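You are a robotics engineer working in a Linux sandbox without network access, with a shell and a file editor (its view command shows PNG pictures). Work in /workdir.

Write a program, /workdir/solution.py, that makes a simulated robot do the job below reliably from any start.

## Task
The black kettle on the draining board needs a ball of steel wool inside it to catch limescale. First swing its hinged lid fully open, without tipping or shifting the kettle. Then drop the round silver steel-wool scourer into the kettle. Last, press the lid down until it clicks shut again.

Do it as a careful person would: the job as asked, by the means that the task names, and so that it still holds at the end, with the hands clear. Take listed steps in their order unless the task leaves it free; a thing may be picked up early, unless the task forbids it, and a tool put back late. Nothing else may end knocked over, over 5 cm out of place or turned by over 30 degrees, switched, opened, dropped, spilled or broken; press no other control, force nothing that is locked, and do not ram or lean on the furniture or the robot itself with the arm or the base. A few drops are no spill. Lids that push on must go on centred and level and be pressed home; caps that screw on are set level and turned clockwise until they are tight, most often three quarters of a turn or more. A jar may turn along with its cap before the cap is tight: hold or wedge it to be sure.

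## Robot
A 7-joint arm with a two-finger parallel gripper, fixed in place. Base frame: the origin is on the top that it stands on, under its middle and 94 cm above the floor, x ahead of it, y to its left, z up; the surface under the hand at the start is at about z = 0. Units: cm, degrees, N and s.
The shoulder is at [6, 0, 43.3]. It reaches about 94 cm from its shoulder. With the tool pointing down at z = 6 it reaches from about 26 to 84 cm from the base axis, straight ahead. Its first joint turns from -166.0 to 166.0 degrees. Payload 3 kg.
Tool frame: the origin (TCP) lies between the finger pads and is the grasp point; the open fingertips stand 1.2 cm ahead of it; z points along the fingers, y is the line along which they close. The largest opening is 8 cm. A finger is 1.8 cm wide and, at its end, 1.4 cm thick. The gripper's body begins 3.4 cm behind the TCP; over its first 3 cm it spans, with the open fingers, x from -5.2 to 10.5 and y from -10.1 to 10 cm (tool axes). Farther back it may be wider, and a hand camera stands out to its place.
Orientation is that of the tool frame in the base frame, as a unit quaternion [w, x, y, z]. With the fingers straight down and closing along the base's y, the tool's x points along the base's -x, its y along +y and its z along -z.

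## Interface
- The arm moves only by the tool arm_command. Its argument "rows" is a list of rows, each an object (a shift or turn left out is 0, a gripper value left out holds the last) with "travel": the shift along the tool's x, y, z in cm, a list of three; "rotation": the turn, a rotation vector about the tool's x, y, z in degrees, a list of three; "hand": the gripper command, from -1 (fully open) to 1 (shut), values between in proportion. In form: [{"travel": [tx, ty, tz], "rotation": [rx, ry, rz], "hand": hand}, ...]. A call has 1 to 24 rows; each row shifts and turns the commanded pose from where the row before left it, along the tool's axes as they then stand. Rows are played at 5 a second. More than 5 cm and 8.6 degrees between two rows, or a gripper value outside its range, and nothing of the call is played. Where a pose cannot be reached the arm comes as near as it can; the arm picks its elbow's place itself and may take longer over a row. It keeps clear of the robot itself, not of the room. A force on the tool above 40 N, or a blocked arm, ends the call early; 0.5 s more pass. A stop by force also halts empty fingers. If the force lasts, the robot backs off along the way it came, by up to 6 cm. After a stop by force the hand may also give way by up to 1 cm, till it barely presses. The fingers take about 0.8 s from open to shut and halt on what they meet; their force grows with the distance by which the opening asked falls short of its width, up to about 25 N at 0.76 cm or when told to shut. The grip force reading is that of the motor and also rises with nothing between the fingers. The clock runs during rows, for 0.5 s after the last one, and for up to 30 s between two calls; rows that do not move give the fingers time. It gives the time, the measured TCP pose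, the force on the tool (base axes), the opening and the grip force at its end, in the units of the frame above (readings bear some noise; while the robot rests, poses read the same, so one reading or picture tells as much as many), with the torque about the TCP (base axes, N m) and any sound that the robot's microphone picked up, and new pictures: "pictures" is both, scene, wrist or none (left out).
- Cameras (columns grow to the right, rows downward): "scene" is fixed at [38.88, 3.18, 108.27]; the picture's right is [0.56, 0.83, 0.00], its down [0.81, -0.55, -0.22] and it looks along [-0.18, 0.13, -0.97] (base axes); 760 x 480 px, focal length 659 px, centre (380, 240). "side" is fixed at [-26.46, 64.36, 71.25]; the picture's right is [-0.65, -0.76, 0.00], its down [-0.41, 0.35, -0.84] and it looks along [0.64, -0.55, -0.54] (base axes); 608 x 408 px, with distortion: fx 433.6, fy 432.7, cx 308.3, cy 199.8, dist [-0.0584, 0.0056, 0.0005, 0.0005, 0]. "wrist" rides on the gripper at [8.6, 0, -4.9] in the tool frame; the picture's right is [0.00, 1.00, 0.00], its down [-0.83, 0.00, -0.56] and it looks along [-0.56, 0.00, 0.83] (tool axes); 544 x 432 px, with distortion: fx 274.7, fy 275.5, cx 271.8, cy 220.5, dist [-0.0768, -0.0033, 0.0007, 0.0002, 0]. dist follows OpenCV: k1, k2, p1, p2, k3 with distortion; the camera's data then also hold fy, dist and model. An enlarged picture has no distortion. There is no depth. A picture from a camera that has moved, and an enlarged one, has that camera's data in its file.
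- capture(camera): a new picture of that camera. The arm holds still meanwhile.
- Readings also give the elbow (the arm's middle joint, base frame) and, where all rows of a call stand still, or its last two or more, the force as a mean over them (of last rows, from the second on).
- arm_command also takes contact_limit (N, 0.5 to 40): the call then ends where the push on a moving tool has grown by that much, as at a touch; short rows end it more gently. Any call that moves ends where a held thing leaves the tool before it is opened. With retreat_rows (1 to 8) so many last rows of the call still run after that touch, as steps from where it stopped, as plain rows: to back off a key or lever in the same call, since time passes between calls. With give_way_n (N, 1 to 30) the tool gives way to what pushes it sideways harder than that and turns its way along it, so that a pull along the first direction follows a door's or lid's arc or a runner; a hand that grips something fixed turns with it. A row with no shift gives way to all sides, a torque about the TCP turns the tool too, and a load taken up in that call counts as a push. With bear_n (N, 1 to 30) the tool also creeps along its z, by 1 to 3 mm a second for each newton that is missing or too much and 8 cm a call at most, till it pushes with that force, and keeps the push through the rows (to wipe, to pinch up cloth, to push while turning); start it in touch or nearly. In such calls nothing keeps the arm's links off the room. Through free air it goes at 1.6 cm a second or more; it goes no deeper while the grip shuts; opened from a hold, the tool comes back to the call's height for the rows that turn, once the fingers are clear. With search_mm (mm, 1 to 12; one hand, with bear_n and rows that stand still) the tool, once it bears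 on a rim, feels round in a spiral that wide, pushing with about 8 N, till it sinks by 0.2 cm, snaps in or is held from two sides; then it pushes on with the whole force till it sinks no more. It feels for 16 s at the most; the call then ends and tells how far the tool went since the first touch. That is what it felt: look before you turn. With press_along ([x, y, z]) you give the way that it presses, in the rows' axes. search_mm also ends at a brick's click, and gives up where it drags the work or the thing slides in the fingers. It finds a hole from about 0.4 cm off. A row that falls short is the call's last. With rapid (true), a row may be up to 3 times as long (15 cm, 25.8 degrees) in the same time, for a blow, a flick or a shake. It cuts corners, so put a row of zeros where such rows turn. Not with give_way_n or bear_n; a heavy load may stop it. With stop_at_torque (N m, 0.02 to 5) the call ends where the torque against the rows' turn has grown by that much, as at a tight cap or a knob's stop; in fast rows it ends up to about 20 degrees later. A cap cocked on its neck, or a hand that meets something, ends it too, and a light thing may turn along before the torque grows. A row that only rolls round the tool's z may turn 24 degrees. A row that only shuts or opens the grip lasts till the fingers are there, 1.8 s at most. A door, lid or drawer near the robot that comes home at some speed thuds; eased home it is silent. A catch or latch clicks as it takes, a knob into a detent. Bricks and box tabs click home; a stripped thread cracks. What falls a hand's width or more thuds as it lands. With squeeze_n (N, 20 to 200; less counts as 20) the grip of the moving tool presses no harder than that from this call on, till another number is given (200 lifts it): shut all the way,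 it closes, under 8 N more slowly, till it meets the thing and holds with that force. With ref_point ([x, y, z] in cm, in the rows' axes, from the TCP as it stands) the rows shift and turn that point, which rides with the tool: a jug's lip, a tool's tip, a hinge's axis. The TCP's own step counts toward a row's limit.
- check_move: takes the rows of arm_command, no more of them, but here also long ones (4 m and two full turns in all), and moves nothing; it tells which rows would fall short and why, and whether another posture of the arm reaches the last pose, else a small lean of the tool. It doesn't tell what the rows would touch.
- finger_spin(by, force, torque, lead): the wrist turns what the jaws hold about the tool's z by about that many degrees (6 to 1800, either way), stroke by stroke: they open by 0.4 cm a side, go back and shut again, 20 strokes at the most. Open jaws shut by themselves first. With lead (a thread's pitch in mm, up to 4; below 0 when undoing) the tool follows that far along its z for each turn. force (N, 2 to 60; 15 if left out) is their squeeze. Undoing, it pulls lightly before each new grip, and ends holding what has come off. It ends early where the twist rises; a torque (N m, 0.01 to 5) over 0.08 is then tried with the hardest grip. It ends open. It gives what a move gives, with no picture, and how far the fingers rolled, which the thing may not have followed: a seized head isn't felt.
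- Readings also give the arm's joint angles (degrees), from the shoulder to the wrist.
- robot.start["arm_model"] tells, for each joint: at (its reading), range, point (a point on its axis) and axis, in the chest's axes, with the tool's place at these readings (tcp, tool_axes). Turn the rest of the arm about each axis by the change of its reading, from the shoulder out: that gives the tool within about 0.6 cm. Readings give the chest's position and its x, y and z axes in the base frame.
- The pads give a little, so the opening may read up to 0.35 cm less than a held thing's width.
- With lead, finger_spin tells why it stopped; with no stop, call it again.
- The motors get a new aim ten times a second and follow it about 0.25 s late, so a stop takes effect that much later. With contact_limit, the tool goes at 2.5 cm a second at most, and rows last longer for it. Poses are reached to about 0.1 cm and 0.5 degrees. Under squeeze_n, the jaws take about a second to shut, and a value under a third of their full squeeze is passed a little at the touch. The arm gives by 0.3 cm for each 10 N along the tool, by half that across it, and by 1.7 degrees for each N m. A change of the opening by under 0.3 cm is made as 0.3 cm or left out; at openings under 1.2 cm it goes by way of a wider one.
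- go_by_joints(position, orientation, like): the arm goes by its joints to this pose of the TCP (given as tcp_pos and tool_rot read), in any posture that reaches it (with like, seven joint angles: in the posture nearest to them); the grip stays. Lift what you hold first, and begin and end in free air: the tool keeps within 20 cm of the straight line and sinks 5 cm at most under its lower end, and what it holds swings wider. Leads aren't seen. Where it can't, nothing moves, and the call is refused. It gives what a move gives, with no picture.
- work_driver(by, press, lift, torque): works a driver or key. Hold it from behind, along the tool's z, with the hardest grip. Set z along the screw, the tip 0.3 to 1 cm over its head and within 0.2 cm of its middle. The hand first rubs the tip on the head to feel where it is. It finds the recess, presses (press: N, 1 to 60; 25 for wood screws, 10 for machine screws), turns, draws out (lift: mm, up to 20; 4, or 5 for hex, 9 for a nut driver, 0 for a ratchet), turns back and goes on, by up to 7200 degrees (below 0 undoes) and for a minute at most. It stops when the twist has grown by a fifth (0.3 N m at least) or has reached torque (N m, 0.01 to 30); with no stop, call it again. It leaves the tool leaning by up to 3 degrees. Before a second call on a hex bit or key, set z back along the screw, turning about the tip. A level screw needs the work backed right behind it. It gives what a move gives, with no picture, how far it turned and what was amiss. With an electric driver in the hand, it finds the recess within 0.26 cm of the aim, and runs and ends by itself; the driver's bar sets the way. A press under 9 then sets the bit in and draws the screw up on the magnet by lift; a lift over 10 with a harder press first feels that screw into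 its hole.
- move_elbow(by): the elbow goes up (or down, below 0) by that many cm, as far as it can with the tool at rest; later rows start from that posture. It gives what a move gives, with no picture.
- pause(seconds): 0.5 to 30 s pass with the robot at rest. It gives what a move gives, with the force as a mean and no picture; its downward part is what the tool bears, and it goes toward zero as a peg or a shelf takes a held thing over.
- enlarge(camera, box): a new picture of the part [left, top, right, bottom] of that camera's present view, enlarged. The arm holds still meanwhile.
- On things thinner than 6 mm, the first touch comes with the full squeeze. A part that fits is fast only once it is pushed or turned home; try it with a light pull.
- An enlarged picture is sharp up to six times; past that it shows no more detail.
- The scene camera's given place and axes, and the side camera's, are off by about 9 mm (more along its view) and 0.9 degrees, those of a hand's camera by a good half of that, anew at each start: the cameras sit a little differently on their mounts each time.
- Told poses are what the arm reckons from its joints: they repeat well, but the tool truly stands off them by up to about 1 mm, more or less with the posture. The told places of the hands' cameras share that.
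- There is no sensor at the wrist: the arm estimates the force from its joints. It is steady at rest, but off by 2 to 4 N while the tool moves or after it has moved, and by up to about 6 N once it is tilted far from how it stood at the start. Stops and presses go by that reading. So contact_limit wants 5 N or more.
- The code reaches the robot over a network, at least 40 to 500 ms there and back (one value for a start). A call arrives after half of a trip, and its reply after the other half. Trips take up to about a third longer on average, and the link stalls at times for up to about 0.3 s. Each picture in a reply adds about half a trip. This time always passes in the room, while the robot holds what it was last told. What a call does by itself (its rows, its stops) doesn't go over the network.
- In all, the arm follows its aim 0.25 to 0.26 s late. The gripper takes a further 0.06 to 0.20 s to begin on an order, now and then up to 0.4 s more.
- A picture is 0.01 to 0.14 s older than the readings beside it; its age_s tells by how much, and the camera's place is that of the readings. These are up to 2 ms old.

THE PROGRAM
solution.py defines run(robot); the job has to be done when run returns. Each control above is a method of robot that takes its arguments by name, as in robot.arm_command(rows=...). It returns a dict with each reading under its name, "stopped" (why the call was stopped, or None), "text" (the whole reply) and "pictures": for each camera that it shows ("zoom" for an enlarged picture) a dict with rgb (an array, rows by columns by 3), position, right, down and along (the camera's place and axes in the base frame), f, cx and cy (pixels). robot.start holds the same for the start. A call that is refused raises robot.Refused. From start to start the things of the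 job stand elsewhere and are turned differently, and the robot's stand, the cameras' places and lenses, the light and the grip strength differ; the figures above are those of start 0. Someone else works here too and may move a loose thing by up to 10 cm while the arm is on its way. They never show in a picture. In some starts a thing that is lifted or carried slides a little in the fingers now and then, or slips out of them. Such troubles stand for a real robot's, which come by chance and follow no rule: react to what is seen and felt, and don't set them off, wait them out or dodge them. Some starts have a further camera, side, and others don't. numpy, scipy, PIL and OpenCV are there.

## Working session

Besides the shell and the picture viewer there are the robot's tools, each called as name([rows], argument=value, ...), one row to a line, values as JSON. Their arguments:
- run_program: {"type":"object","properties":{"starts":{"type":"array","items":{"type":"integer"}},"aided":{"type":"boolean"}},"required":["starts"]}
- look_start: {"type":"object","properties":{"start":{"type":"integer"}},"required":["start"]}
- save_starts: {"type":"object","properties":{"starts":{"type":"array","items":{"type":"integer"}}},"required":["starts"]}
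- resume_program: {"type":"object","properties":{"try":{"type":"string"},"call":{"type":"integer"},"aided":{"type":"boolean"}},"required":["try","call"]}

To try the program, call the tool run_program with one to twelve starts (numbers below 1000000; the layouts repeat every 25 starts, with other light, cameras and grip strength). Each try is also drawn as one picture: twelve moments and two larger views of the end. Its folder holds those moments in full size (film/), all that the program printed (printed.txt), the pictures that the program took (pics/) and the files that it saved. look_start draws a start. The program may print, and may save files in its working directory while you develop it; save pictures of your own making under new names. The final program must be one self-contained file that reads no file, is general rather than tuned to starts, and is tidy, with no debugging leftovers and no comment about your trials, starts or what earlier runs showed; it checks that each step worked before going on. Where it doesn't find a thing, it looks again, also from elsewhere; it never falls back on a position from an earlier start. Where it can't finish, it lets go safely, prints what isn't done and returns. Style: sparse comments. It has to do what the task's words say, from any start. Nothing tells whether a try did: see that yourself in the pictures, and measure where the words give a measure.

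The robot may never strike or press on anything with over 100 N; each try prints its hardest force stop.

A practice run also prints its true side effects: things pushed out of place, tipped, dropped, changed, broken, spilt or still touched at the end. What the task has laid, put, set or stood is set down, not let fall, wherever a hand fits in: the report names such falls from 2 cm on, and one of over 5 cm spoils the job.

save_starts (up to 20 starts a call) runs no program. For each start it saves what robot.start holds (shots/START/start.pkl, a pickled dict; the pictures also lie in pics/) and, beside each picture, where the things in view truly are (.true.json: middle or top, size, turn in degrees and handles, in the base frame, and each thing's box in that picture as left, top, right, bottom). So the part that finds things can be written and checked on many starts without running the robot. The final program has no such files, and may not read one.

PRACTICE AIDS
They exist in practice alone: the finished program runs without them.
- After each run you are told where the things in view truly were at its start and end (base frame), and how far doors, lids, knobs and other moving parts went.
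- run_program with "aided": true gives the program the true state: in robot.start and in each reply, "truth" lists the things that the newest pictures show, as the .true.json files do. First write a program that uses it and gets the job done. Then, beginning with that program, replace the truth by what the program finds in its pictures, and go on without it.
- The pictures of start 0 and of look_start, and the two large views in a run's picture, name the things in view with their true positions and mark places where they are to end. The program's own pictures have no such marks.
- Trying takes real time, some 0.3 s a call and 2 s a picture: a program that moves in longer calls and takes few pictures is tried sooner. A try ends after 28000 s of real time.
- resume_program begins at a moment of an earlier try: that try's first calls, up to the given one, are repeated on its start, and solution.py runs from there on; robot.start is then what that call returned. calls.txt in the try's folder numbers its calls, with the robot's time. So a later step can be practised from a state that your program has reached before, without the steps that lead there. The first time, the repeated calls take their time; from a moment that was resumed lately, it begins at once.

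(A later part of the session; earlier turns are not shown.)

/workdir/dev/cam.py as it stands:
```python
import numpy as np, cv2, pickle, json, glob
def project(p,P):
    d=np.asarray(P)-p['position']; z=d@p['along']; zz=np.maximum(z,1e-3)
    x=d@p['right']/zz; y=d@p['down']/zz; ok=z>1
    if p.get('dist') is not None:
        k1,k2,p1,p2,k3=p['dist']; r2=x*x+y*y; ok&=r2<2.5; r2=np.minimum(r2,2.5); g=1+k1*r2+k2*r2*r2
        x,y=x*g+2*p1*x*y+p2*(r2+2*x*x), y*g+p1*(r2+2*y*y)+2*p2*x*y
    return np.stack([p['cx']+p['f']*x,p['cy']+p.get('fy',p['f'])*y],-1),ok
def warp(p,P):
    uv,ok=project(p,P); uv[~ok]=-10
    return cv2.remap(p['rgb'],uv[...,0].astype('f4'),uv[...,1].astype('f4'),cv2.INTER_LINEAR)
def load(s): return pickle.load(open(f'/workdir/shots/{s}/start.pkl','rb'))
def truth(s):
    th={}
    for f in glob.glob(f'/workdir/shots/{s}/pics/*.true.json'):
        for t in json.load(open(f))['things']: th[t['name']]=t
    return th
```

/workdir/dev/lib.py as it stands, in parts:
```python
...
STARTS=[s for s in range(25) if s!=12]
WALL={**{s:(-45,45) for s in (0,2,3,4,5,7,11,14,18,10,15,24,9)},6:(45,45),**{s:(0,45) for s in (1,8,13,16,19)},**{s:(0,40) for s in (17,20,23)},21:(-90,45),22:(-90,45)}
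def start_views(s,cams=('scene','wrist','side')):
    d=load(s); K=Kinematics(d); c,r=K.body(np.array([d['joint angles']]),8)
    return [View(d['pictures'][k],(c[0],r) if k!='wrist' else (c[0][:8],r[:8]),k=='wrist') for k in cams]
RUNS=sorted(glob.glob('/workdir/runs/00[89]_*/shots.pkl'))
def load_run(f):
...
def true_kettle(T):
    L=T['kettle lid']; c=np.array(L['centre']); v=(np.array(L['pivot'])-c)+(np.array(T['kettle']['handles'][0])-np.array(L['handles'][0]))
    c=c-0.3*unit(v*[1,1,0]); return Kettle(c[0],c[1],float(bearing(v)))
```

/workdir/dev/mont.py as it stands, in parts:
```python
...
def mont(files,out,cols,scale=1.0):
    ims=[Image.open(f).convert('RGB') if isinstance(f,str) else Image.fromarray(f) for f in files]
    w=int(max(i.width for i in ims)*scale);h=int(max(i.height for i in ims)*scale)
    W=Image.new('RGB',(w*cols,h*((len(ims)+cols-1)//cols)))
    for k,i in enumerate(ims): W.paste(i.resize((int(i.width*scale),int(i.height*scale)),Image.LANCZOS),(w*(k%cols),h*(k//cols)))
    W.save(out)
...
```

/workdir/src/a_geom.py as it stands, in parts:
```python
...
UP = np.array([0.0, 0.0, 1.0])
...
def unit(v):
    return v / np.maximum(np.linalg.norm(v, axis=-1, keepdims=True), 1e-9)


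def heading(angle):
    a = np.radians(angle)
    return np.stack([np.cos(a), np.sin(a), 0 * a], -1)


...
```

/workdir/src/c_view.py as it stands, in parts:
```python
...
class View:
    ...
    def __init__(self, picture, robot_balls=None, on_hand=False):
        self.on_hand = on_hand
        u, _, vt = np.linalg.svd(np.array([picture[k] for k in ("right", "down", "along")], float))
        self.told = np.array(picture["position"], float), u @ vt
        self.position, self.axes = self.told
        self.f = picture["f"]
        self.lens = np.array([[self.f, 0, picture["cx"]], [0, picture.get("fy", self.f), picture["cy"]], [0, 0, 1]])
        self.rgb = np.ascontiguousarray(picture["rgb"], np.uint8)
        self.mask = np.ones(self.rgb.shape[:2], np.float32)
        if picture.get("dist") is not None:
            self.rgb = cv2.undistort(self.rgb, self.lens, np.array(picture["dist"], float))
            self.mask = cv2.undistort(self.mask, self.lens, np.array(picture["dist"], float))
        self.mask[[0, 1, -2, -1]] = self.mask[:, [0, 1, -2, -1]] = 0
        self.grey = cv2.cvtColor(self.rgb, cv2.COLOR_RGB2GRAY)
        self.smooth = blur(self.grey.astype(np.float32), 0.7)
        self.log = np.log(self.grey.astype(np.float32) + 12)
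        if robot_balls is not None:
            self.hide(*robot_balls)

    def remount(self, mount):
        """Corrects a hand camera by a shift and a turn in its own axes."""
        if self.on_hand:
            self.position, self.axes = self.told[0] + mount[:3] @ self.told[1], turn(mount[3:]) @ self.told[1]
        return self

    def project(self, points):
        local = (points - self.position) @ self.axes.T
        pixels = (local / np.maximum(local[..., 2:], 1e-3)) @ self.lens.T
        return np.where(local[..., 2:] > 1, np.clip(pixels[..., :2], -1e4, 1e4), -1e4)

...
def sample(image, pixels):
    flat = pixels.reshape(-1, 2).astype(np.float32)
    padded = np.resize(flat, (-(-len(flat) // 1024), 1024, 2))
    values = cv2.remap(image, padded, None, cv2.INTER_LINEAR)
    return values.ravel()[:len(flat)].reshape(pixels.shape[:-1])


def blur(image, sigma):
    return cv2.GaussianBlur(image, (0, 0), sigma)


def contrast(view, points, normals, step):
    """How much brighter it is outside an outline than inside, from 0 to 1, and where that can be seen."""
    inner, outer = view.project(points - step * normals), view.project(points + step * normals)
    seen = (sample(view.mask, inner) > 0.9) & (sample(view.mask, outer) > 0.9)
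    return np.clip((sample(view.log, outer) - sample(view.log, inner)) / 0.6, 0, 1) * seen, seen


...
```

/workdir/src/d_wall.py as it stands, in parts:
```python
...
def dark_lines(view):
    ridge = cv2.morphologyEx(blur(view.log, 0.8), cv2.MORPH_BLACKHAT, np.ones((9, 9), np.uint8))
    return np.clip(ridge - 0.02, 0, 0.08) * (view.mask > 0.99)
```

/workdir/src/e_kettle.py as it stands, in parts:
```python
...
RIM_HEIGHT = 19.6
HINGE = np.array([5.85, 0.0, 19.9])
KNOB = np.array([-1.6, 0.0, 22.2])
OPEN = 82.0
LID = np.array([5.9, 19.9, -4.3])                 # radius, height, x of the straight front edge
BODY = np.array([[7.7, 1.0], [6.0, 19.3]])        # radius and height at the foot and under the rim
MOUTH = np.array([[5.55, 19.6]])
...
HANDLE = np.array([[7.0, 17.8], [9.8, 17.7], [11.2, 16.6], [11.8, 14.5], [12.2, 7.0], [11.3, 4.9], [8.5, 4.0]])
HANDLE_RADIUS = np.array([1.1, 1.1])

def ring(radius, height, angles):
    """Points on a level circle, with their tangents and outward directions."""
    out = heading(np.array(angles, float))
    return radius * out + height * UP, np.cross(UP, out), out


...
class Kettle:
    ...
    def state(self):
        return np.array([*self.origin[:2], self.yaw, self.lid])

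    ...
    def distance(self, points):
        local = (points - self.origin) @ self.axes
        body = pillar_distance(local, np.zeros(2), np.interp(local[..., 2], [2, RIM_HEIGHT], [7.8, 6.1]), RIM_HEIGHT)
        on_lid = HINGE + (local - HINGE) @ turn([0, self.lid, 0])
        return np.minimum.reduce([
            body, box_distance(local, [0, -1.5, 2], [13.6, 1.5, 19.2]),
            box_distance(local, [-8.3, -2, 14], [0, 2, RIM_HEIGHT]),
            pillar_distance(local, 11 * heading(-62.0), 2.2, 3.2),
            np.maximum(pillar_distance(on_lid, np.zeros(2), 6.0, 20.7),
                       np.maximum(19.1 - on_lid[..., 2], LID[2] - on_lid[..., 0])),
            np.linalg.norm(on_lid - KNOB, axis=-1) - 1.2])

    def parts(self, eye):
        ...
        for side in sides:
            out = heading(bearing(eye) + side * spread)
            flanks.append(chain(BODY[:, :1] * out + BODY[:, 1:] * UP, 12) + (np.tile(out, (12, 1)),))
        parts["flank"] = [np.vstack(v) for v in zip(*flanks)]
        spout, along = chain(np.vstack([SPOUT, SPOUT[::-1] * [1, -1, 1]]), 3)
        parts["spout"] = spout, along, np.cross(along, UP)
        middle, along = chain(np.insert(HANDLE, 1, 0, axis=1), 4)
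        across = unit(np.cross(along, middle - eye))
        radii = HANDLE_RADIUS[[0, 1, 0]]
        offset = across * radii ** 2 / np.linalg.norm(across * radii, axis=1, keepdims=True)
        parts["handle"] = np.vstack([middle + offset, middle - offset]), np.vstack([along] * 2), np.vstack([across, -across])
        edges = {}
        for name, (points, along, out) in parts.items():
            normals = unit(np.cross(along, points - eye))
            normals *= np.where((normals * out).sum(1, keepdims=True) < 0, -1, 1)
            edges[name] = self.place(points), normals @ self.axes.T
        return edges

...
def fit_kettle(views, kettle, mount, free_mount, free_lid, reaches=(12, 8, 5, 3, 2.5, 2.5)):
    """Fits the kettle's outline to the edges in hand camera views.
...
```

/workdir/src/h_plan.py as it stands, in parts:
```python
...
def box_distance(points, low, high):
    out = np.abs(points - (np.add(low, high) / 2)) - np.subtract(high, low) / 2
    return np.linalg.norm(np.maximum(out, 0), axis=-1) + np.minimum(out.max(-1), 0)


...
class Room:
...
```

View /workdir/pics/a.png

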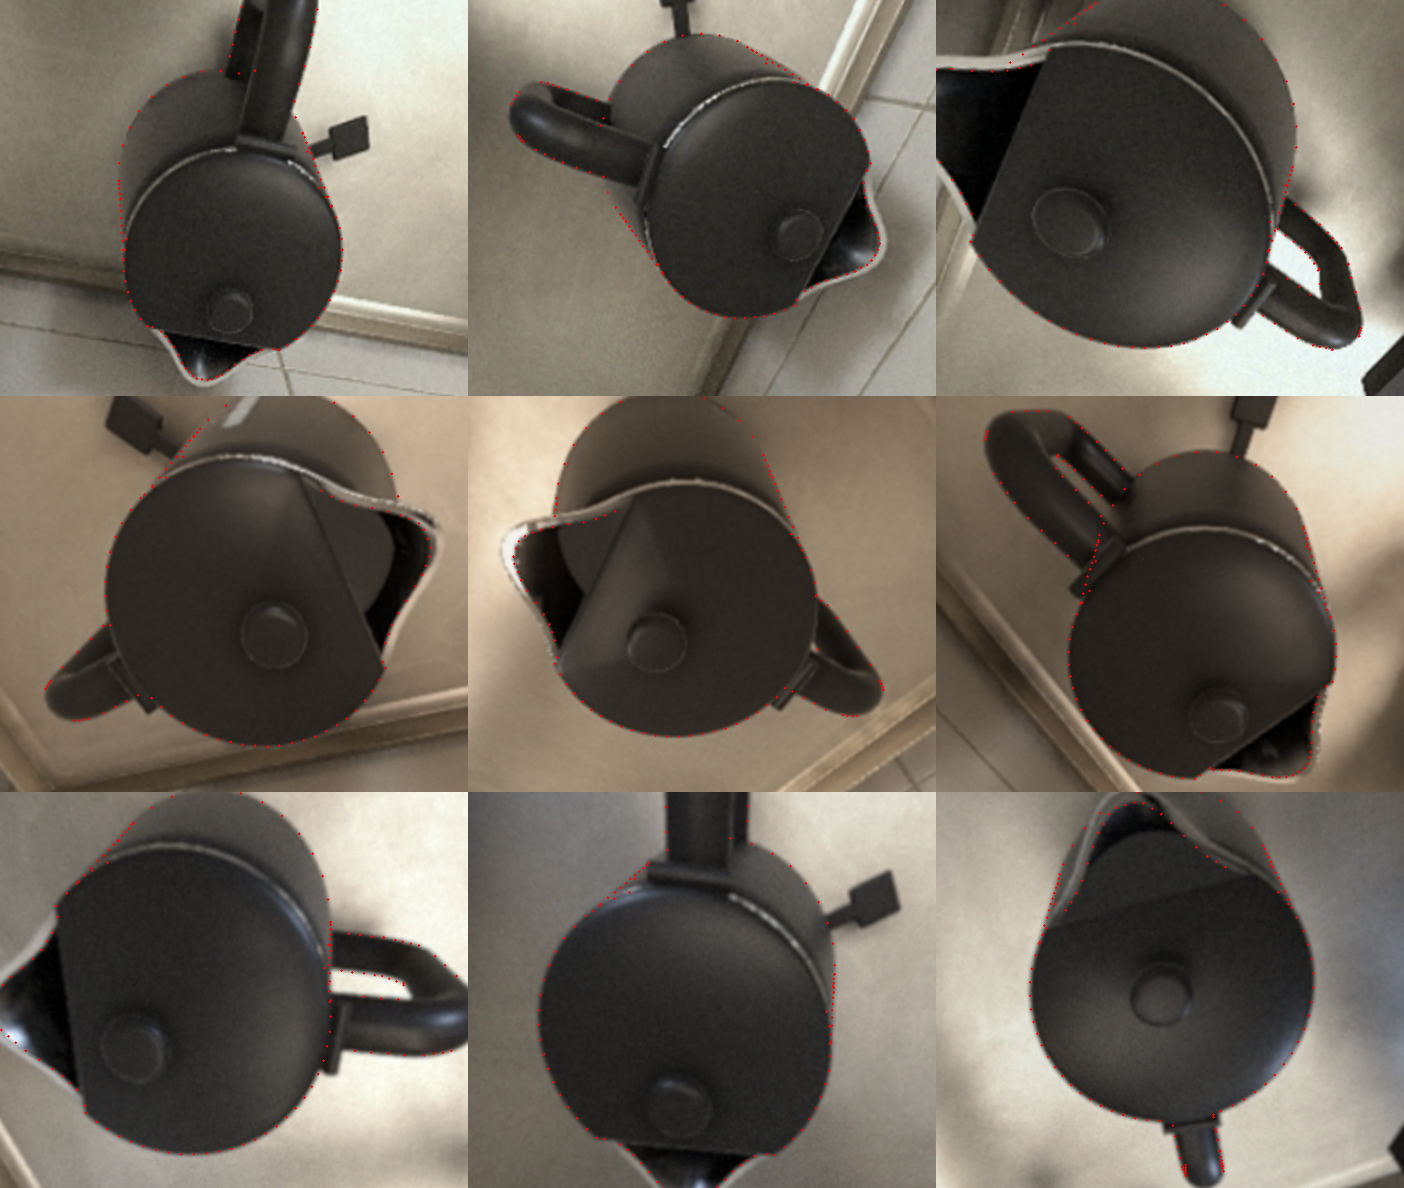

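```bash
cd /workdir; python3 - <<'E'
import re
p='src/e_kettle.py'; s=open(p).read()
s=s.replace("HINGE = np.array([5.85, 0.0, 19.9])","HINGE = np.array([6.15, 0.0, 19.9])").replace("KNOB = np.array([-1.6, 0.0, 22.2])","KNOB = np.array([-1.3, 0.0, 22.2])")
s=s.replace("[5.9, 19.9, -4.3])  ","[5.85, 19.95, -4.25])").replace("[[7.7, 1.0], [6.0, 19.3]])  ","[[7.85, 2.0], [5.9, 19.3]]) ")
s=re.sub(r"SPOUT = .*","SPOUT = np.array([[-4.5, 3.25, 19.6], [-5.3, 2.35, 19.6], [-6.8, 1.3, 19.6], [-7.5, 0.5, 19.6]])",s)
s=re.sub(r"HANDLE = .*","HANDLE = np.array([[7.05, 17.85], [9.85, 18.15], [11.7, 17.1], [12.25, 15.45], [12.6, 6.6], [11.15, 4.7], [8.35, 3.9]])",s)
s=s.replace("HANDLE_RADIUS = np.array([1.1, 1.1])","HANDLE_RADIUS = 1.1")
s=s.replace("""        radii = HANDLE_RADIUS[[0, 1, 0]]
        offset = across * radii ** 2 / np.linalg.norm(across * radii, axis=1, keepdims=True)
""","""        offset = HANDLE_RADIUS * across
""").replace("[13.6, 1.5, 19.2]","[13.9, 1.5, 19.4]")
open(p,'w').write(s)
E
cat > dev/t_sc.py <<'E'
from lib import *
def crop(v,c,r,size=200):
    u=v.project(np.array(c,float)); h=v.f*r/np.linalg.norm(v.position-c)
    M=np.array([[2*h/size,0,u[0]-h],[0,2*h/size,u[1]-h]])
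    return cv2.warpAffine(v.rgb,M,(size,size),flags=cv2.INTER_CUBIC|cv2.WARP_INVERSE_MAP)
if __name__=='__main__':
    ims=[]
    for f in RUNS:
        s,A,T,K=load_run(f); c=np.array(T['steel scourer']['centre'])
        V=[v for v in A if v.tag=='scourer']
        if V: ims+=[crop(V[0],c,8)]+[crop([v for v in A if v.tag=='sfar'][0],c,8)]
    for s in STARTS:
        T=truth(s)
        if 'washing-up liquid bottle' in T:
            c=np.array(T['washing-up liquid bottle']['centre'])
            for v in start_views(s):
                if sample(v.mask,v.project(c[None]))[0]>0 and len(ims)<42: ims.append(crop(v,c,14))
    mont(ims,'/workdir/pics/a.png',7,1)
    for s in STARTS:
        T=truth(s); k=true_kettle(T); print(s,WALL[s],k.state[:3].round(),[(n[:8],T[n]['centre'][:2]) for n in T if n in('steel scourer','washing-up liquid bottle','tap lever')],[n for n in T if not any(w in n for w in('kettle','scourer','washing','light sw','tap lever'))])
E
cd dev; python3 t_sc.py
```

```text
0 (-45, 45) [ 36.  10. 117.] [('steel sc', [29.1, 42.3]), ('tap leve', [82.2, 39.9]), ('washing-', [43.5, 45.0])] []
1 (0, 45) [  25.   32. -141.] [('steel sc', [-4.8, 45.4])] []
2 (-45, 45) [ 40.  20. -54.] [('steel sc', [30.0, 36.8]), ('washing-', [41.6, 46.9])] []
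3 (-45, 45) [ 45.   5. -29.] [('steel sc', [26.7, 37.6]), ('washing-', [49.7, 38.8])] []
4 (-45, 45) [ 46.  11. 138.] [('steel sc', [16.0, 34.9])] []
5 (-45, 45) [  41.   -3. -170.] [('steel sc', [15.7, 28.3])] []
6 (45, 45) [ 38.  -2. -34.] [('steel sc', [22.3, 27.3])] []
7 (-45, 45) [ 60.  14. 149.] [('steel sc', [33.2, 27.2])] []
8 (0, 45) [  22.   28. -166.] [('steel sc', [0.6, 41.1])] []
9 (-45, 45) [   3.  -31. -118.] [('steel sc', [27.8, -29.1])] []
10 (-45, 45) [  15.  -32. -178.] [('steel sc', [38.3, 1.4])] []
11 (-45, 45) [40.  8. 64.] [('steel sc', [31.7, 41.7])] []
13 (0, 45) [  35.   22. -136.] [('steel sc', [2.6, 29.5])] []
14 (-45, 45) [ 41.  -1. 133.] [('steel sc', [38.0, 49.8])] []
15 (-45, 45) [  1. -31. -77.] [('steel sc', [34.8, -14.6]), ('washing-', [30.1, 7.0])] []
16 (0, 45) [23. 24.  3.] [('steel sc', [22.4, 38.2])] []
17 (0, 40) [23. 33. 13.] [('steel sc', [11.4, 61.8]), ('washing-', [0.8, 67.6])] []
18 (-45, 45) [ 60.  18. 166.] [('steel sc', [37.8, 50.8]), ('washing-', [61.7, 38.7])] []
19 (0, 45) [ 29.  18. -67.] [('steel sc', [8.2, 34.9])] []
20 (0, 40) [ 13.  40. -90.] [('steel sc', [27.5, 52.5]), ('washing-', [21.6, 67.6])] []
21 (-90, 45) [  8. -31. 171.] [('steel sc', [28.0, 9.0])] []
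22 (-90, 45) [  8. -34.  89.] [('steel sc', [53.6, 4.4])] []
23 (0, 40) [ 18.  44. -30.] [('steel sc', [0.8, 62.2])] []
24 (-45, 45) [   1.  -27. -133.] [('steel sc', [33.2, 20.5])] []
```

View /workdir/pics/a.png

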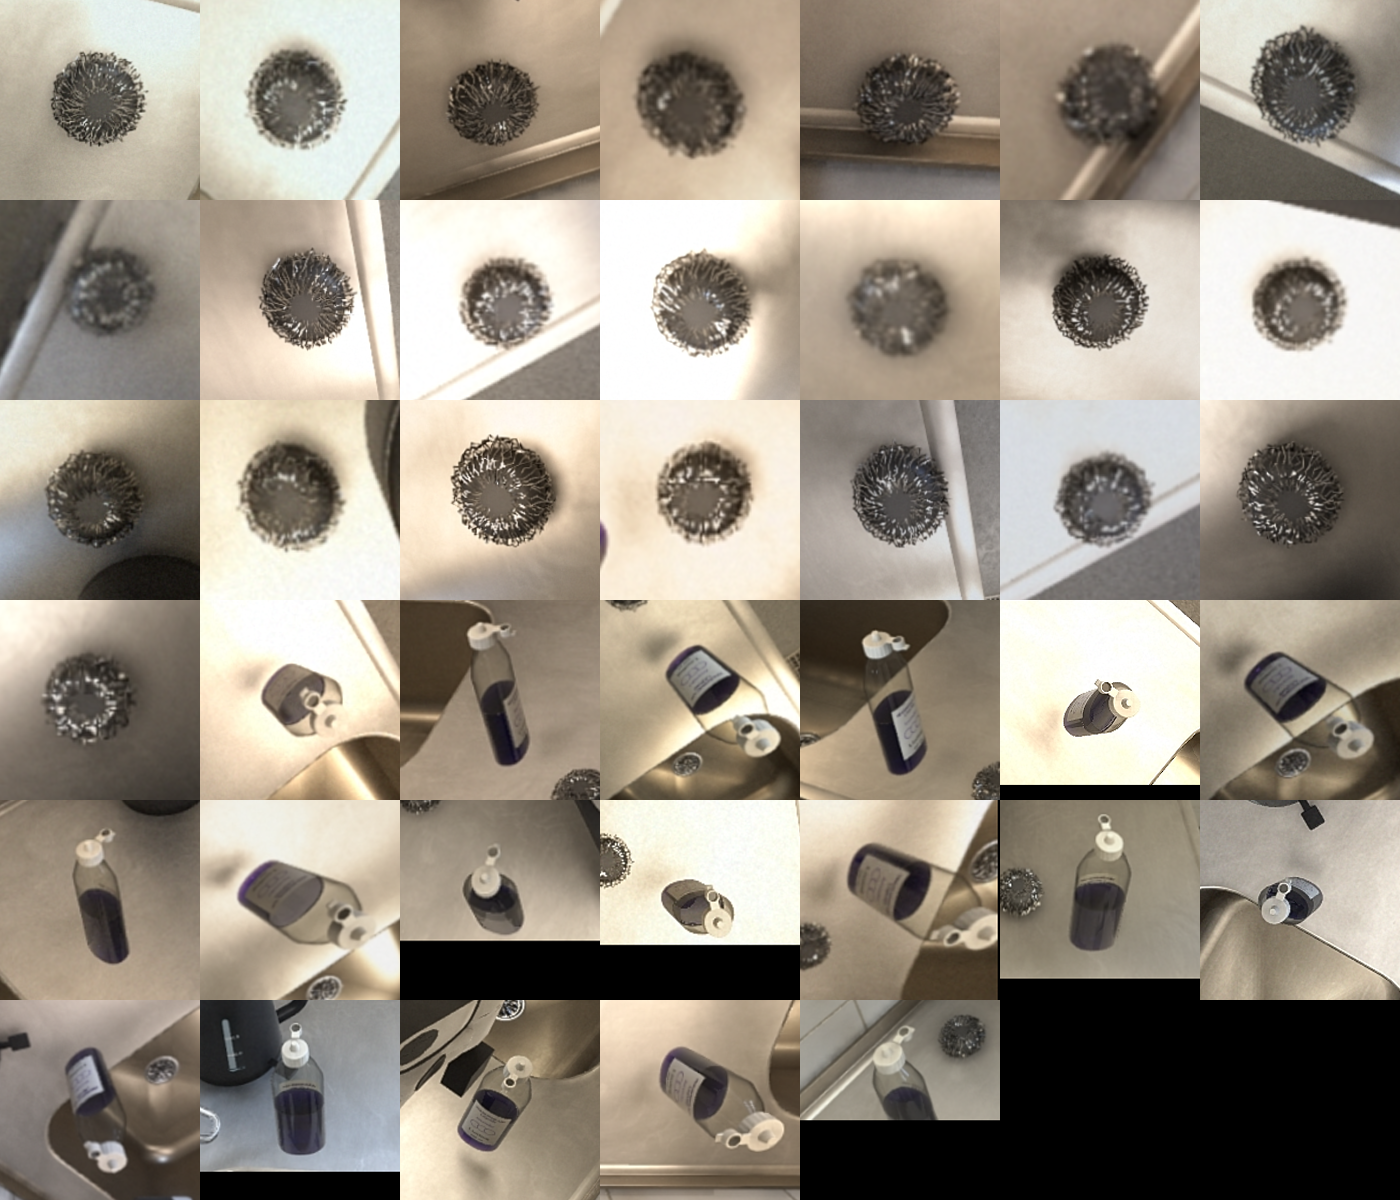

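```bash
cd /workdir
cat > src/f_find.py <<'E'

# ---------------------------------------------------------------- searching the top

SCOURER = np.array([3.6, 3.6, 1.9])
SCOURER_HEIGHT = 1.8


def grid(centre, half, cell):
    steps = np.arange(-half, half + cell / 2, cell)
    return np.stack(np.meshgrid(steps, steps, [0.0]), -1)[:, :, 0] + np.multiply(centre, [1, 1, 0])


def summed(views, places, score, slack):
    """Adds up the views' scores of each place, each with the slack that its camera's error calls for."""
    cell = np.linalg.norm(places[0, 1] - places[0, 0])
    total = np.zeros(places.shape[:2], np.float32)
    for view in views:
        inside = sample(view.mask, view.project(places)) + sample(view.mask, view.project(places + 10 * UP)) > 0
        own = np.zeros_like(total)
        if inside.any():
            own[inside] = score(view, places[inside])
        size = 1 + 2 * int(slack * (1 if view.on_hand else 2) / cell + 0.5)
        total += 0.7 * cv2.dilate(own, np.ones((size, size), np.uint8)) + 0.3 * own
    return total


def peaks(places, scores, apart, least, count):
    places, scores, found = places.reshape(-1, 3), scores.ravel().copy(), []
    while len(found) < count and scores.max() > least:
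        found.append((places[np.argmax(scores)], float(scores.max())))
        scores[np.linalg.norm(places - found[-1][0], axis=1) < apart] = -np.inf
    return found


def dark_within(view, inner, outer, full):
    """How evenly outlines (place, point) are darker inside than outside: above 0 for a match."""
    inner, outer = view.project(inner), view.project(outer)
    seen = (sample(view.mask, inner) > 0.9) & (sample(view.mask, outer) > 0.9)
    darker = np.clip((sample(view.log, outer) - sample(view.log, inner)) / full, -1, 1)
    return ((darker - 0.4) * seen).mean(-1)


def kettle_score(view, places):
    out, eye = heading(np.arange(0.0, 360, 18)), view.position - places
    facing = eye @ out.T + 0.11 * eye[:, 2:] > BODY[0, 0]
    rings = np.where(facing[..., None], BODY[0, 0] * out + BODY[0, 1] * UP, LID[0] * out + LID[1] * UP)
    side = unit(np.cross(UP, eye))[:, None]
    flanks = np.concatenate([s * r * side + z * UP for s in (-1, 1) for r, z in ((7.3, 7), (6.6, 13))], 1)
    edge = np.concatenate([rings, flanks], 1)
    out = 1.6 * unit(edge * [1, 1, 0])
    return dark_within(view, places[:, None] + edge - out, places[:, None] + edge + out, 0.6)


def scourer_outline(view, centres, count):
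    sight = unit((view.position - centres) / SCOURER)
    a = unit(np.cross(sight, view.axes[0]))[:, None]
    around = heading(np.arange(0, 360, 360 / count))
    return (around[:, :1] * a + around[:, 1:2] * np.cross(sight[:, None], a)) * SCOURER


def scourer_score(view, places):
    centres = places + SCOURER_HEIGHT * UP
    edge, centres = scourer_outline(view, centres, 16), centres[:, None]
    return dark_within(view, centres + 0.72 * edge, centres + 1.25 * edge, 0.35)


def bottle_score(view, places):
    """The washing-up liquid is violet, and darker than the top."""
    red, green, blue = np.log(blur(view.rgb.astype(np.float32), 1.2) + 20).transpose(2, 0, 1)
    tint = blue + 0.5 * red - 1.5 * green
    side = unit(np.cross(UP, view.position - places))[:, None]
    axis = places[:, None] + np.outer([2, 4.5, 7, 9.5], UP)
    inner = view.project(np.concatenate([axis - 1.2 * side, axis + 1.2 * side], 1))
    outer = view.project(np.concatenate([axis - 5.0 * side, axis + 5.0 * side], 1))
    seen = (sample(view.mask, inner) > 0.9) & (sample(view.mask, outer) > 0.9)
    violet = np.clip((sample(tint, inner) - sample(tint, outer)) / 0.25, -0.3, 1)
    darker = np.clip((sample(view.log, outer) - sample(view.log, inner)) / 0.5, -0.3, 1)
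    both = ((0.7 * violet + 0.3 * darker - 0.25) * seen).reshape(-1, 2, 4).mean(2)
    return (both.min(1) + both.mean(1)) / 2
E
python3 - <<'E'
p='/workdir/src/c_view.py'; s=open(p).read()
s=s.replace("self.log = np.log(self.grey.astype(np.float32) + 12)","self.log = np.log(blur(self.grey.astype(np.float32), 1.0) + 12)")
open(p,'w').write(s)
p='/workdir/src/d_wall.py'; s=open(p).read()
s=s.replace("blur(view.log, 0.8)","view.log")
open(p,'w').write(s)
E
cat > dev/t_coarse.py <<'E'
from lib import *
import time
def rep(name,V,score,cell,slack,true,apart,excl=None):
    P=grid([15,10,0],75,cell); t=time.time(); S=summed(V,P,score,slack)
    S[box_distance(P+8*UP,*Room.PLATE)<2]=-9
    if excl is not None: S[np.linalg.norm(P-excl,axis=-1)<10]=-9
    pk=peaks(P,S,apart,-1,3)
    return f"{name} "+' '.join(f"{sc:.2f}/{np.linalg.norm((p-true)[:2]):.0f}" if true is not None else f"{sc:.2f}" for p,sc in pk)
def go(s,V,T):
    k=true_kettle(T); b=T.get('washing-up liquid bottle'); b=None if b is None else np.array(b['centre'])
    print(s,len(V),rep('K',V,kettle_score,1.25,0.7,k.origin,10),'|',rep('S',V,scourer_score,.75,.7,np.array(T['steel scourer']['centre']),6,k.origin),'|',rep('B',V,bottle_score,1,.7,b,7,k.origin))
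t=time.time()
for s in STARTS: go(s,start_views(s,('scene','wrist')),truth(s))
print(time.time()-t)
for f in RUNS:
    s,A,T,K=load_run(f); go(s,[v for v in A if v.cam!='side' and v.tag in('start','first')],T); go(s,[v for v in A if v.cam!='side' and v.tag in('sfar','scourer','kfar')],T)
E
cd dev; time python3 t_coarse.py
```

```text
0 2 K 0.86/1 0.12/70 0.06/53 | S 0.60/1 0.46/15 0.38/29 | B 0.14/29 0.13/16 0.12/2
1 2 K 0.97/1 0.06/65 0.04/53 | S 1.20/1 0.45/27 0.25/76 | B 0.37 0.37 0.34
2 2 K 1.03/1 0.21/41 0.12/51 | S 1.14/2 0.35/21 0.33/42 | B 0.38/3 0.24/16 0.09/102
3 2 K 0.94/1 0.20/58 0.12/47 | S 0.71/24 0.52/34 0.34/0 | B 0.61/2 0.06/45 0.03/78
4 2 K 0.90/0 0.10/42 0.08/66 | S 1.00/0 0.39/49 0.33/28 | B 0.47 0.17 0.04
5 2 K 0.73/2 0.20/58 0.11/78 | S 0.45/52 0.36/36 0.29/3 | B 0.29 0.16 0.05
6 2 K 0.85/1 0.06/50 0.04/36 | S 0.60/1 0.25/64 0.25/53 | B 0.08 0.04 0.02
7 2 K 0.76/1 0.06/46 0.06/45 | S 1.20/1 0.54/34 0.42/56 | B 0.66 0.30 0.12
8 2 K 0.97/0 0.16/53 0.10/55 | S 0.41/19 0.26/2 0.23/37 | B 0.29 0.15 0.03
9 2 K 0.84/1 0.12/10 0.10/47 | S 0.61/2 0.35/30 0.31/35 | B 0.31 0.04 0.03
10 2 K 0.21/2 0.14/69 0.08/10 | S 0.87/15 0.70/0 0.48/22 | B 0.47 0.10 0.07
11 2 K 1.05/0 0.12/64 0.11/41 | S 0.60/0 0.32/31 0.22/54 | B 0.39 0.23 0.21
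13 2 K 0.84/0 0.07/54 0.03/63 | S 0.60/1 0.45/45 0.40/29 | B 0.39 0.28 0.06
14 2 K 1.11/1 0.08/105 0.08/100 | S 0.68/33 0.59/1 0.24/95 | B 0.38 0.35 0.34
15 2 K 0.41/2 0.23/76 0.06/103 | S 1.15/0 0.45/40 0.43/25 | B 0.27/2 0.17/21 0.14/55
16 2 K 0.41/0 0.03/46 0.02/42 | S 0.60/2 0.48/21 0.22/23 | B 0.13 0.10 0.10
17 2 K 0.87/1 0.04/46 0.03/50 | S 1.20/1 0.68/14 0.30/33 | B 0.35/1 0.04/96 0.04/11
18 2 K 1.03/1 0.34/29 0.15/11 | S 1.20/2 0.67/19 0.57/43 | B 0.67/2 0.35/90 0.20/26
19 2 K 0.71/1 0.10/10 0.03/76 | S 0.60/2 0.24/37 0.22/82 | B 0.36 0.24 0.22
20 2 K 0.93/0 0.07/39 0.00/128 | S 1.19/0 0.48/17 0.41/22 | B 0.60/1 0.13/16 0.01/42
21 2 K 0.81/1 0.30/65 0.12/70 | S 1.13/1 0.77/28 0.47/54 | B 0.50 0.04 0.04
22 2 K 0.72/1 0.12/67 0.10/77 | S 0.74/1 0.68/18 0.60/34 | B 0.48 0.06 0.05
23 2 K 0.71/1 0.11/80 0.09/99 | S 0.66/20 0.60/1 0.36/121 | B 0.61 0.33 0.11
24 2 K 0.44/2 0.25/71 0.11/67 | S 0.66/10 0.52/23 0.44/46 | B 0.27 0.17 0.17
4.9463911056518555
22 4 K 1.38/1 0.34/65 0.10/103 | S 1.81/1 1.43/18 0.89/35 | B 0.84/1 0.12/49 0.09/42
22 7 K 0.97/1 0.38/72 0.09/65 | S 4.00/1 1.55/18 0.60/18 | B 1.64/0 0.06/17 0.02/83
6 4 K 1.63/0 0.02/39 0.00/117 | S 1.10/1 0.33/61 0.18/56 | B 0.18/63 0.09/22 0.04/7
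6 7 K 1.23/1 0.23/90 0.15/73 | S 3.41/0 0.83/23 0.68/48 | B 0.81/33 0.68/40 0.64/1
9 4 K 1.79/1 0.41/10 0.10/120 | S 1.23/2 1.11/30 0.86/101 | B 0.96/3 0.17/4 0.05/75
9 7 K 2.06/1 0.11/65 0.10/120 | S 3.02/1 0.68/31 0.46/84 | B 0.50/2 0.14/6 0.12/30
25 4 K 1.65/2 0.28/56 0.12/72 | S 1.16/2 1.00/15 0.88/23 | B 1.28/2 0.20/27 0.15/17
25 7 K 1.45/2 0.19/49 0.15/59 | S 3.07/0 0.71/15 0.39/65 | B 0.90/2 0.21/107 0.16/99
28 4 K 2.01/0 0.75/45 0.30/10 | S 0.98/24 0.57/0 0.54/45 | B 0.60/3 0.35/104 0.34/96
28 7 K 1.58/0 0.28/46 0.24/55 | S 4.12/0 1.73/24 0.55/34 | B 1.37/2 0.73/97 0.70/107
32 4 K 2.25/1 0.21/30 0.19/59 | S 2.36/1 0.95/29 0.94/37 | B 1.20/1 0.30/8 0.06/10
32 7 K 1.92/1 0.13/57 0.12/61 | S 3.48/1 0.54/29 0.41/44 | B 1.19/1 0.35/111 0.34/104
35 4 K 1.42/0 0.45/69 0.14/73 | S 1.98/0 1.39/15 1.14/21 | B 0.65 0.41 0.33
35 3 K 0.49/1 0.09/69 0.08/10 | S 0.58/50 0.40/64 0.36/39 | B 0.82 0.33 0.05
38 4 K 1.80/0 0.05/75 0.03/52 | S 1.02/31 0.60/1 0.46/44 | B 0.18/57 0.11/3 0.06/44
38 7 K 1.59/0 0.28/59 0.19/71 | S 3.34/0 1.30/31 0.59/30 | B 0.84/2 0.39/71 0.36/5
41 4 K 1.61/1 0.31/58 0.17/60 | S 2.37/1 1.12/23 0.99/42 | B 1.25/2 0.42/22 0.21/21
41 7 K 1.55/0 0.17/57 0.16/61 | S 2.94/0 1.29/23 0.82/57 | B 1.12/2 0.34/64 0.12/6
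42 4 K 1.86/1 0.27/51 0.14/81 | S 2.40/1 1.12/23 0.96/13 | B 0.51/1 0.40/11 0.28/97
42 7 K 2.24/1 0.18/59 0.13/52 | S 3.55/0 2.10/12 0.54/69 | B 1.05/0 0.60/78 0.53/71
43 4 K 2.17/0 0.31/53 0.14/29 | S 2.22/1 0.96/20 0.80/39 | B 0.98/2 0.62/6 0.14/27
43 7 K 1.77/1 0.16/89 0.06/92 | S 3.92/1 0.97/27 0.65/20 | B 1.71/0 0.32/97 0.16/104
44 4 K 1.54/1 0.15/10 0.08/109 | S 0.69/39 0.60/1 0.48/63 | B 0.56/64 0.30/81 0.29/73
44 7 K 1.36/1 0.18/63 0.16/73 | S 3.80/0 0.44/107 0.34/39 | B 0.70/80 0.49/87 0.32/73
49 4 K 1.45/1 0.19/65 0.12/56 | S 1.37/2 1.33/11 1.10/95 | B 0.82 0.37 0.08
49 3 K 1.10/2 0.14/11 0.09/129 | S 0.49/70 0.41/27 0.36/92 | B 0.31 0.09 0.08
real	0m16.650s
user	0m17.559s
sys	0m1.514s
```

```bash
cd /workdir; cat >> src/f_find.py <<'E'


def wire_texture(view, centre, radii):
    """The median strength of fine detail on level rings round `centre`, and the share of them in view."""
    rings = np.vstack([ring(radius, 0, np.arange(0, 360, 6))[0] for radius in radii])
    pixels = view.project(centre + rings)
    detail = blur(abs(np.log(view.smooth + 12) - np.log(blur(view.smooth, 2.0) + 12)), 1.5)
    seen = sample(view.mask, pixels) > 0.9
    return (float(np.median(sample(detail, pixels)[seen])) if seen.any() else 0.0), seen.mean()


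def fit_scourer(views, guess, half, heights=(0.0,)):
    """The middle of the scourer near `guess`, and how well the worst of the views bears it out."""
    def match(view, centres, width):
        edge = scourer_outline(view, centres, 40)
        return dark_within(view, centres[:, None] + (1 - width) * edge, centres[:, None] + (1 + width) * edge, 0.35)

    best = np.array(guess, float)
    for span, cell, levels, widths in ((half, 0.5, heights, (0.25,)), (0.7, 0.1, (0.0,), (0.08, 0.14, 0.2, 0.28))):
        centres = np.vstack([grid(best, span, cell).reshape(-1, 3) + (best[2] + z) * UP for z in levels])
        scores = sum(match(view, centres, width) for view in views for width in widths)
        best = centres[scores >= scores.max() - 0.02 * len(views) * len(widths)].mean(0)
    textures = [wire_texture(view, best + UP, (1.8, 2.3, 2.8))[0] for view in views]
    return best, min(match(view, best[None], 0.25)[0] for view in views), min(textures)
E
cat > dev/t_fine.py <<'E'
from lib import *
for f in RUNS:
    s,A,T,K=load_run(f); V=[v for v in A if v.tag=='kettle']; k0=true_kettle(T)
    k,m,sh=fit_kettle(V,k0,np.zeros(6),1,0); [v.remount(m) for v in A]; c=np.array(T['steel scourer']['centre']); o=[]
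    for tag in ('sfar','scourer'):
        V=[v for v in A if v.tag==tag]
        if not V: continue
        for W,h in ((V,np.arange(-4,4.1,.5)),(V[:1],(0,)),(V[1:],(0,))):
            b,q,t=fit_scourer(W,c+[1,1,0],4,h); o.append(f"{(b-c).round(1)} {q:.2f} {t:.3f}")
        if 'washing-up liquid bottle' in T and tag=='sfar':
            bb=np.array(T['washing-up liquid bottle']['centre']); bb[2]=1.8
            b,q,t=fit_scourer(V,bb,4,np.arange(-4,4.1,.5)); o.append(f"B {b[2]:.1f} {q:.2f} {t:.3f}\n  ")
    print(s,' | '.join(o))
E
cd dev; time python3 t_fine.py
python3 - <<'E'
from lib import *
for r in ('004','005'):
    d=pickle.load(open(f'/workdir/runs/{r}_start2/shots.pkl','rb'))
    print(r,[(i,x['cam'],x['tcp'],x['pic']['rgb'].shape[:2]) for i,x in enumerate(d) if x['cam']=='wrist'])
ims=[x['pic']['rgb'] for x in d if x['cam']=='wrist']
mont(ims,'/workdir/pics/a.png',4,0.7)
E
```

```text
22 [ 0.7 -0.4 -2.2] 0.51 0.076 | [-0.  -0.1  0. ] 0.60 0.099 | [ 0.5 -0.1 -0. ] 0.29 0.077 | B 5.5 0.24 0.028
   | [-0.1 -0.1 -0.2] 0.60 0.116 | [ 0.1 -0.1  0. ] 0.60 0.116 | [-0.1  0.   0. ] 0.60 0.117
6 [ 0.3 -0.1  0.9] 0.36 0.063 | [ 0.1 -0.  -0. ] 0.60 0.077 | [0.4 0.4 0. ] 0.41 0.062 | B 5.8 -0.24 0.052
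   | [-0.2 -0.3  0.7] 0.58 0.097 | [0.1 0.1 0. ] 0.58 0.099 | [ 0.1 -0.   0. ] 0.59 0.093
9 [ 1.1 -0.5 -1.6] 0.23 0.068 | [ 0.4 -0.3  0. ] 0.54 0.069 | [ 0.5 -0.2  0. ] 0.13 0.075 | B 0.2 0.00 0.000
   | [-1.1 -0.2  2. ] 0.46 0.080 | [ 0.2 -0.6  0. ] 0.42 0.083 | [ 0.2 -0.4  0. ] 0.47 0.089
25 [-0.2 -0.1 -1.3] -0.07 0.055 | [-0.1  0.1  0. ] 0.51 0.075 | [ 0.4 -0.2 -0. ] -0.07 0.062 | B 5.2 0.00 0.000
   | [ 0.  -0.2 -0.7] 0.53 0.072 | [ 0.2 -0.2  0. ] 0.56 0.081 | [-0. -0.  0.] 0.54 0.079
28 [-0.2  0.7 -1.8] 0.56 0.088 | [-0.1 -0.  -0. ] 0.60 0.101 | [ 0.   0.5 -0. ] 0.55 0.085 | B 5.8 0.12 0.089
   | [-0.1 -0.2  0.1] 0.60 0.119 | [-0.  -0.2  0. ] 0.60 0.120 | [-0.1 -0.  -0. ] 0.60 0.122
32 [ 0.3 -0.2  0.7] 0.47 0.045 | [-0.1  0.   0. ] 0.58 0.050 | [ 0.3 -0.5  0. ] 0.50 0.060 | B 2.5 -0.08 0.000
   | [-0.  -0.1 -0.2] 0.60 0.063 | [ 0.1 -0.3  0. ] 0.58 0.083 | [0.  0.1 0. ] 0.60 0.063
004 [(1, 'wrist', [38.99, 21.14, 30.22], (432, 544)), (3, 'wrist', [39.01, 21.29, 22.5], (432, 544)), (5, 'wrist', [38.98, 21.29, 22.48], (432, 544)), (18, 'wrist', [44.09, 14.24, 27.91], (432, 544)), (21, 'wrist', [45.75, 11.92, 35.18], (432, 544)), (23, 'wrist', [37.29, 23.92, 37.94], (435, 544)), (24, 'wrist', [41.23, 18.33, 38.53], (435, 544)), (25, 'wrist', [38.13, 18.96, 38.43], (435, 544))]
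005 [(0, 'wrist', [30.14, 36.77, 13.86], (432, 544)), (1, 'wrist', [30.14, 36.77, 13.86], (435, 544)), (2, 'wrist', [29.94, 36.83, 6.78], (432, 544)), (4, 'wrist', [30.03, 36.71, 1.97], (432, 544)), (6, 'wrist', [30.02, 36.72, 2.0], (432, 544)), (8, 'wrist', [29.99, 36.83, 6.81], (432, 544)), (10, 'wrist', [37.91, 23.01, 35.85], (432, 544)), (12, 'wrist', [39.7, 20.61, 22.7], (432, 544)), (14, 'wrist', [39.7, 20.6, 22.68], (432, 544)), (16, 'wrist', [41.31, 18.47, 35.52], (435, 544))]Traceback (most recent call last):
  File "/workdir/dev/t_fine.py", line 9, in <module>
    b,q,t=fit_scourer(W,c+[1,1,0],4,h); o.append(f"{(b-c).round(1)} {q:.2f} {t:.3f}")
          ~~~~~~~~~~~^^^^^^^^^^^^^^^^^
  File "/workdir/src/f_find.py", line 101, in fit_scourer
    best = centres[scores >= scores.max() - 0.02 * len(views) * len(widths)].mean(0)
                             ^^^^^^^^^^
AttributeError: 'int' object has no attribute 'max'

real	0m3.844s
user	0m4.070s
sys	0m0.337s
```

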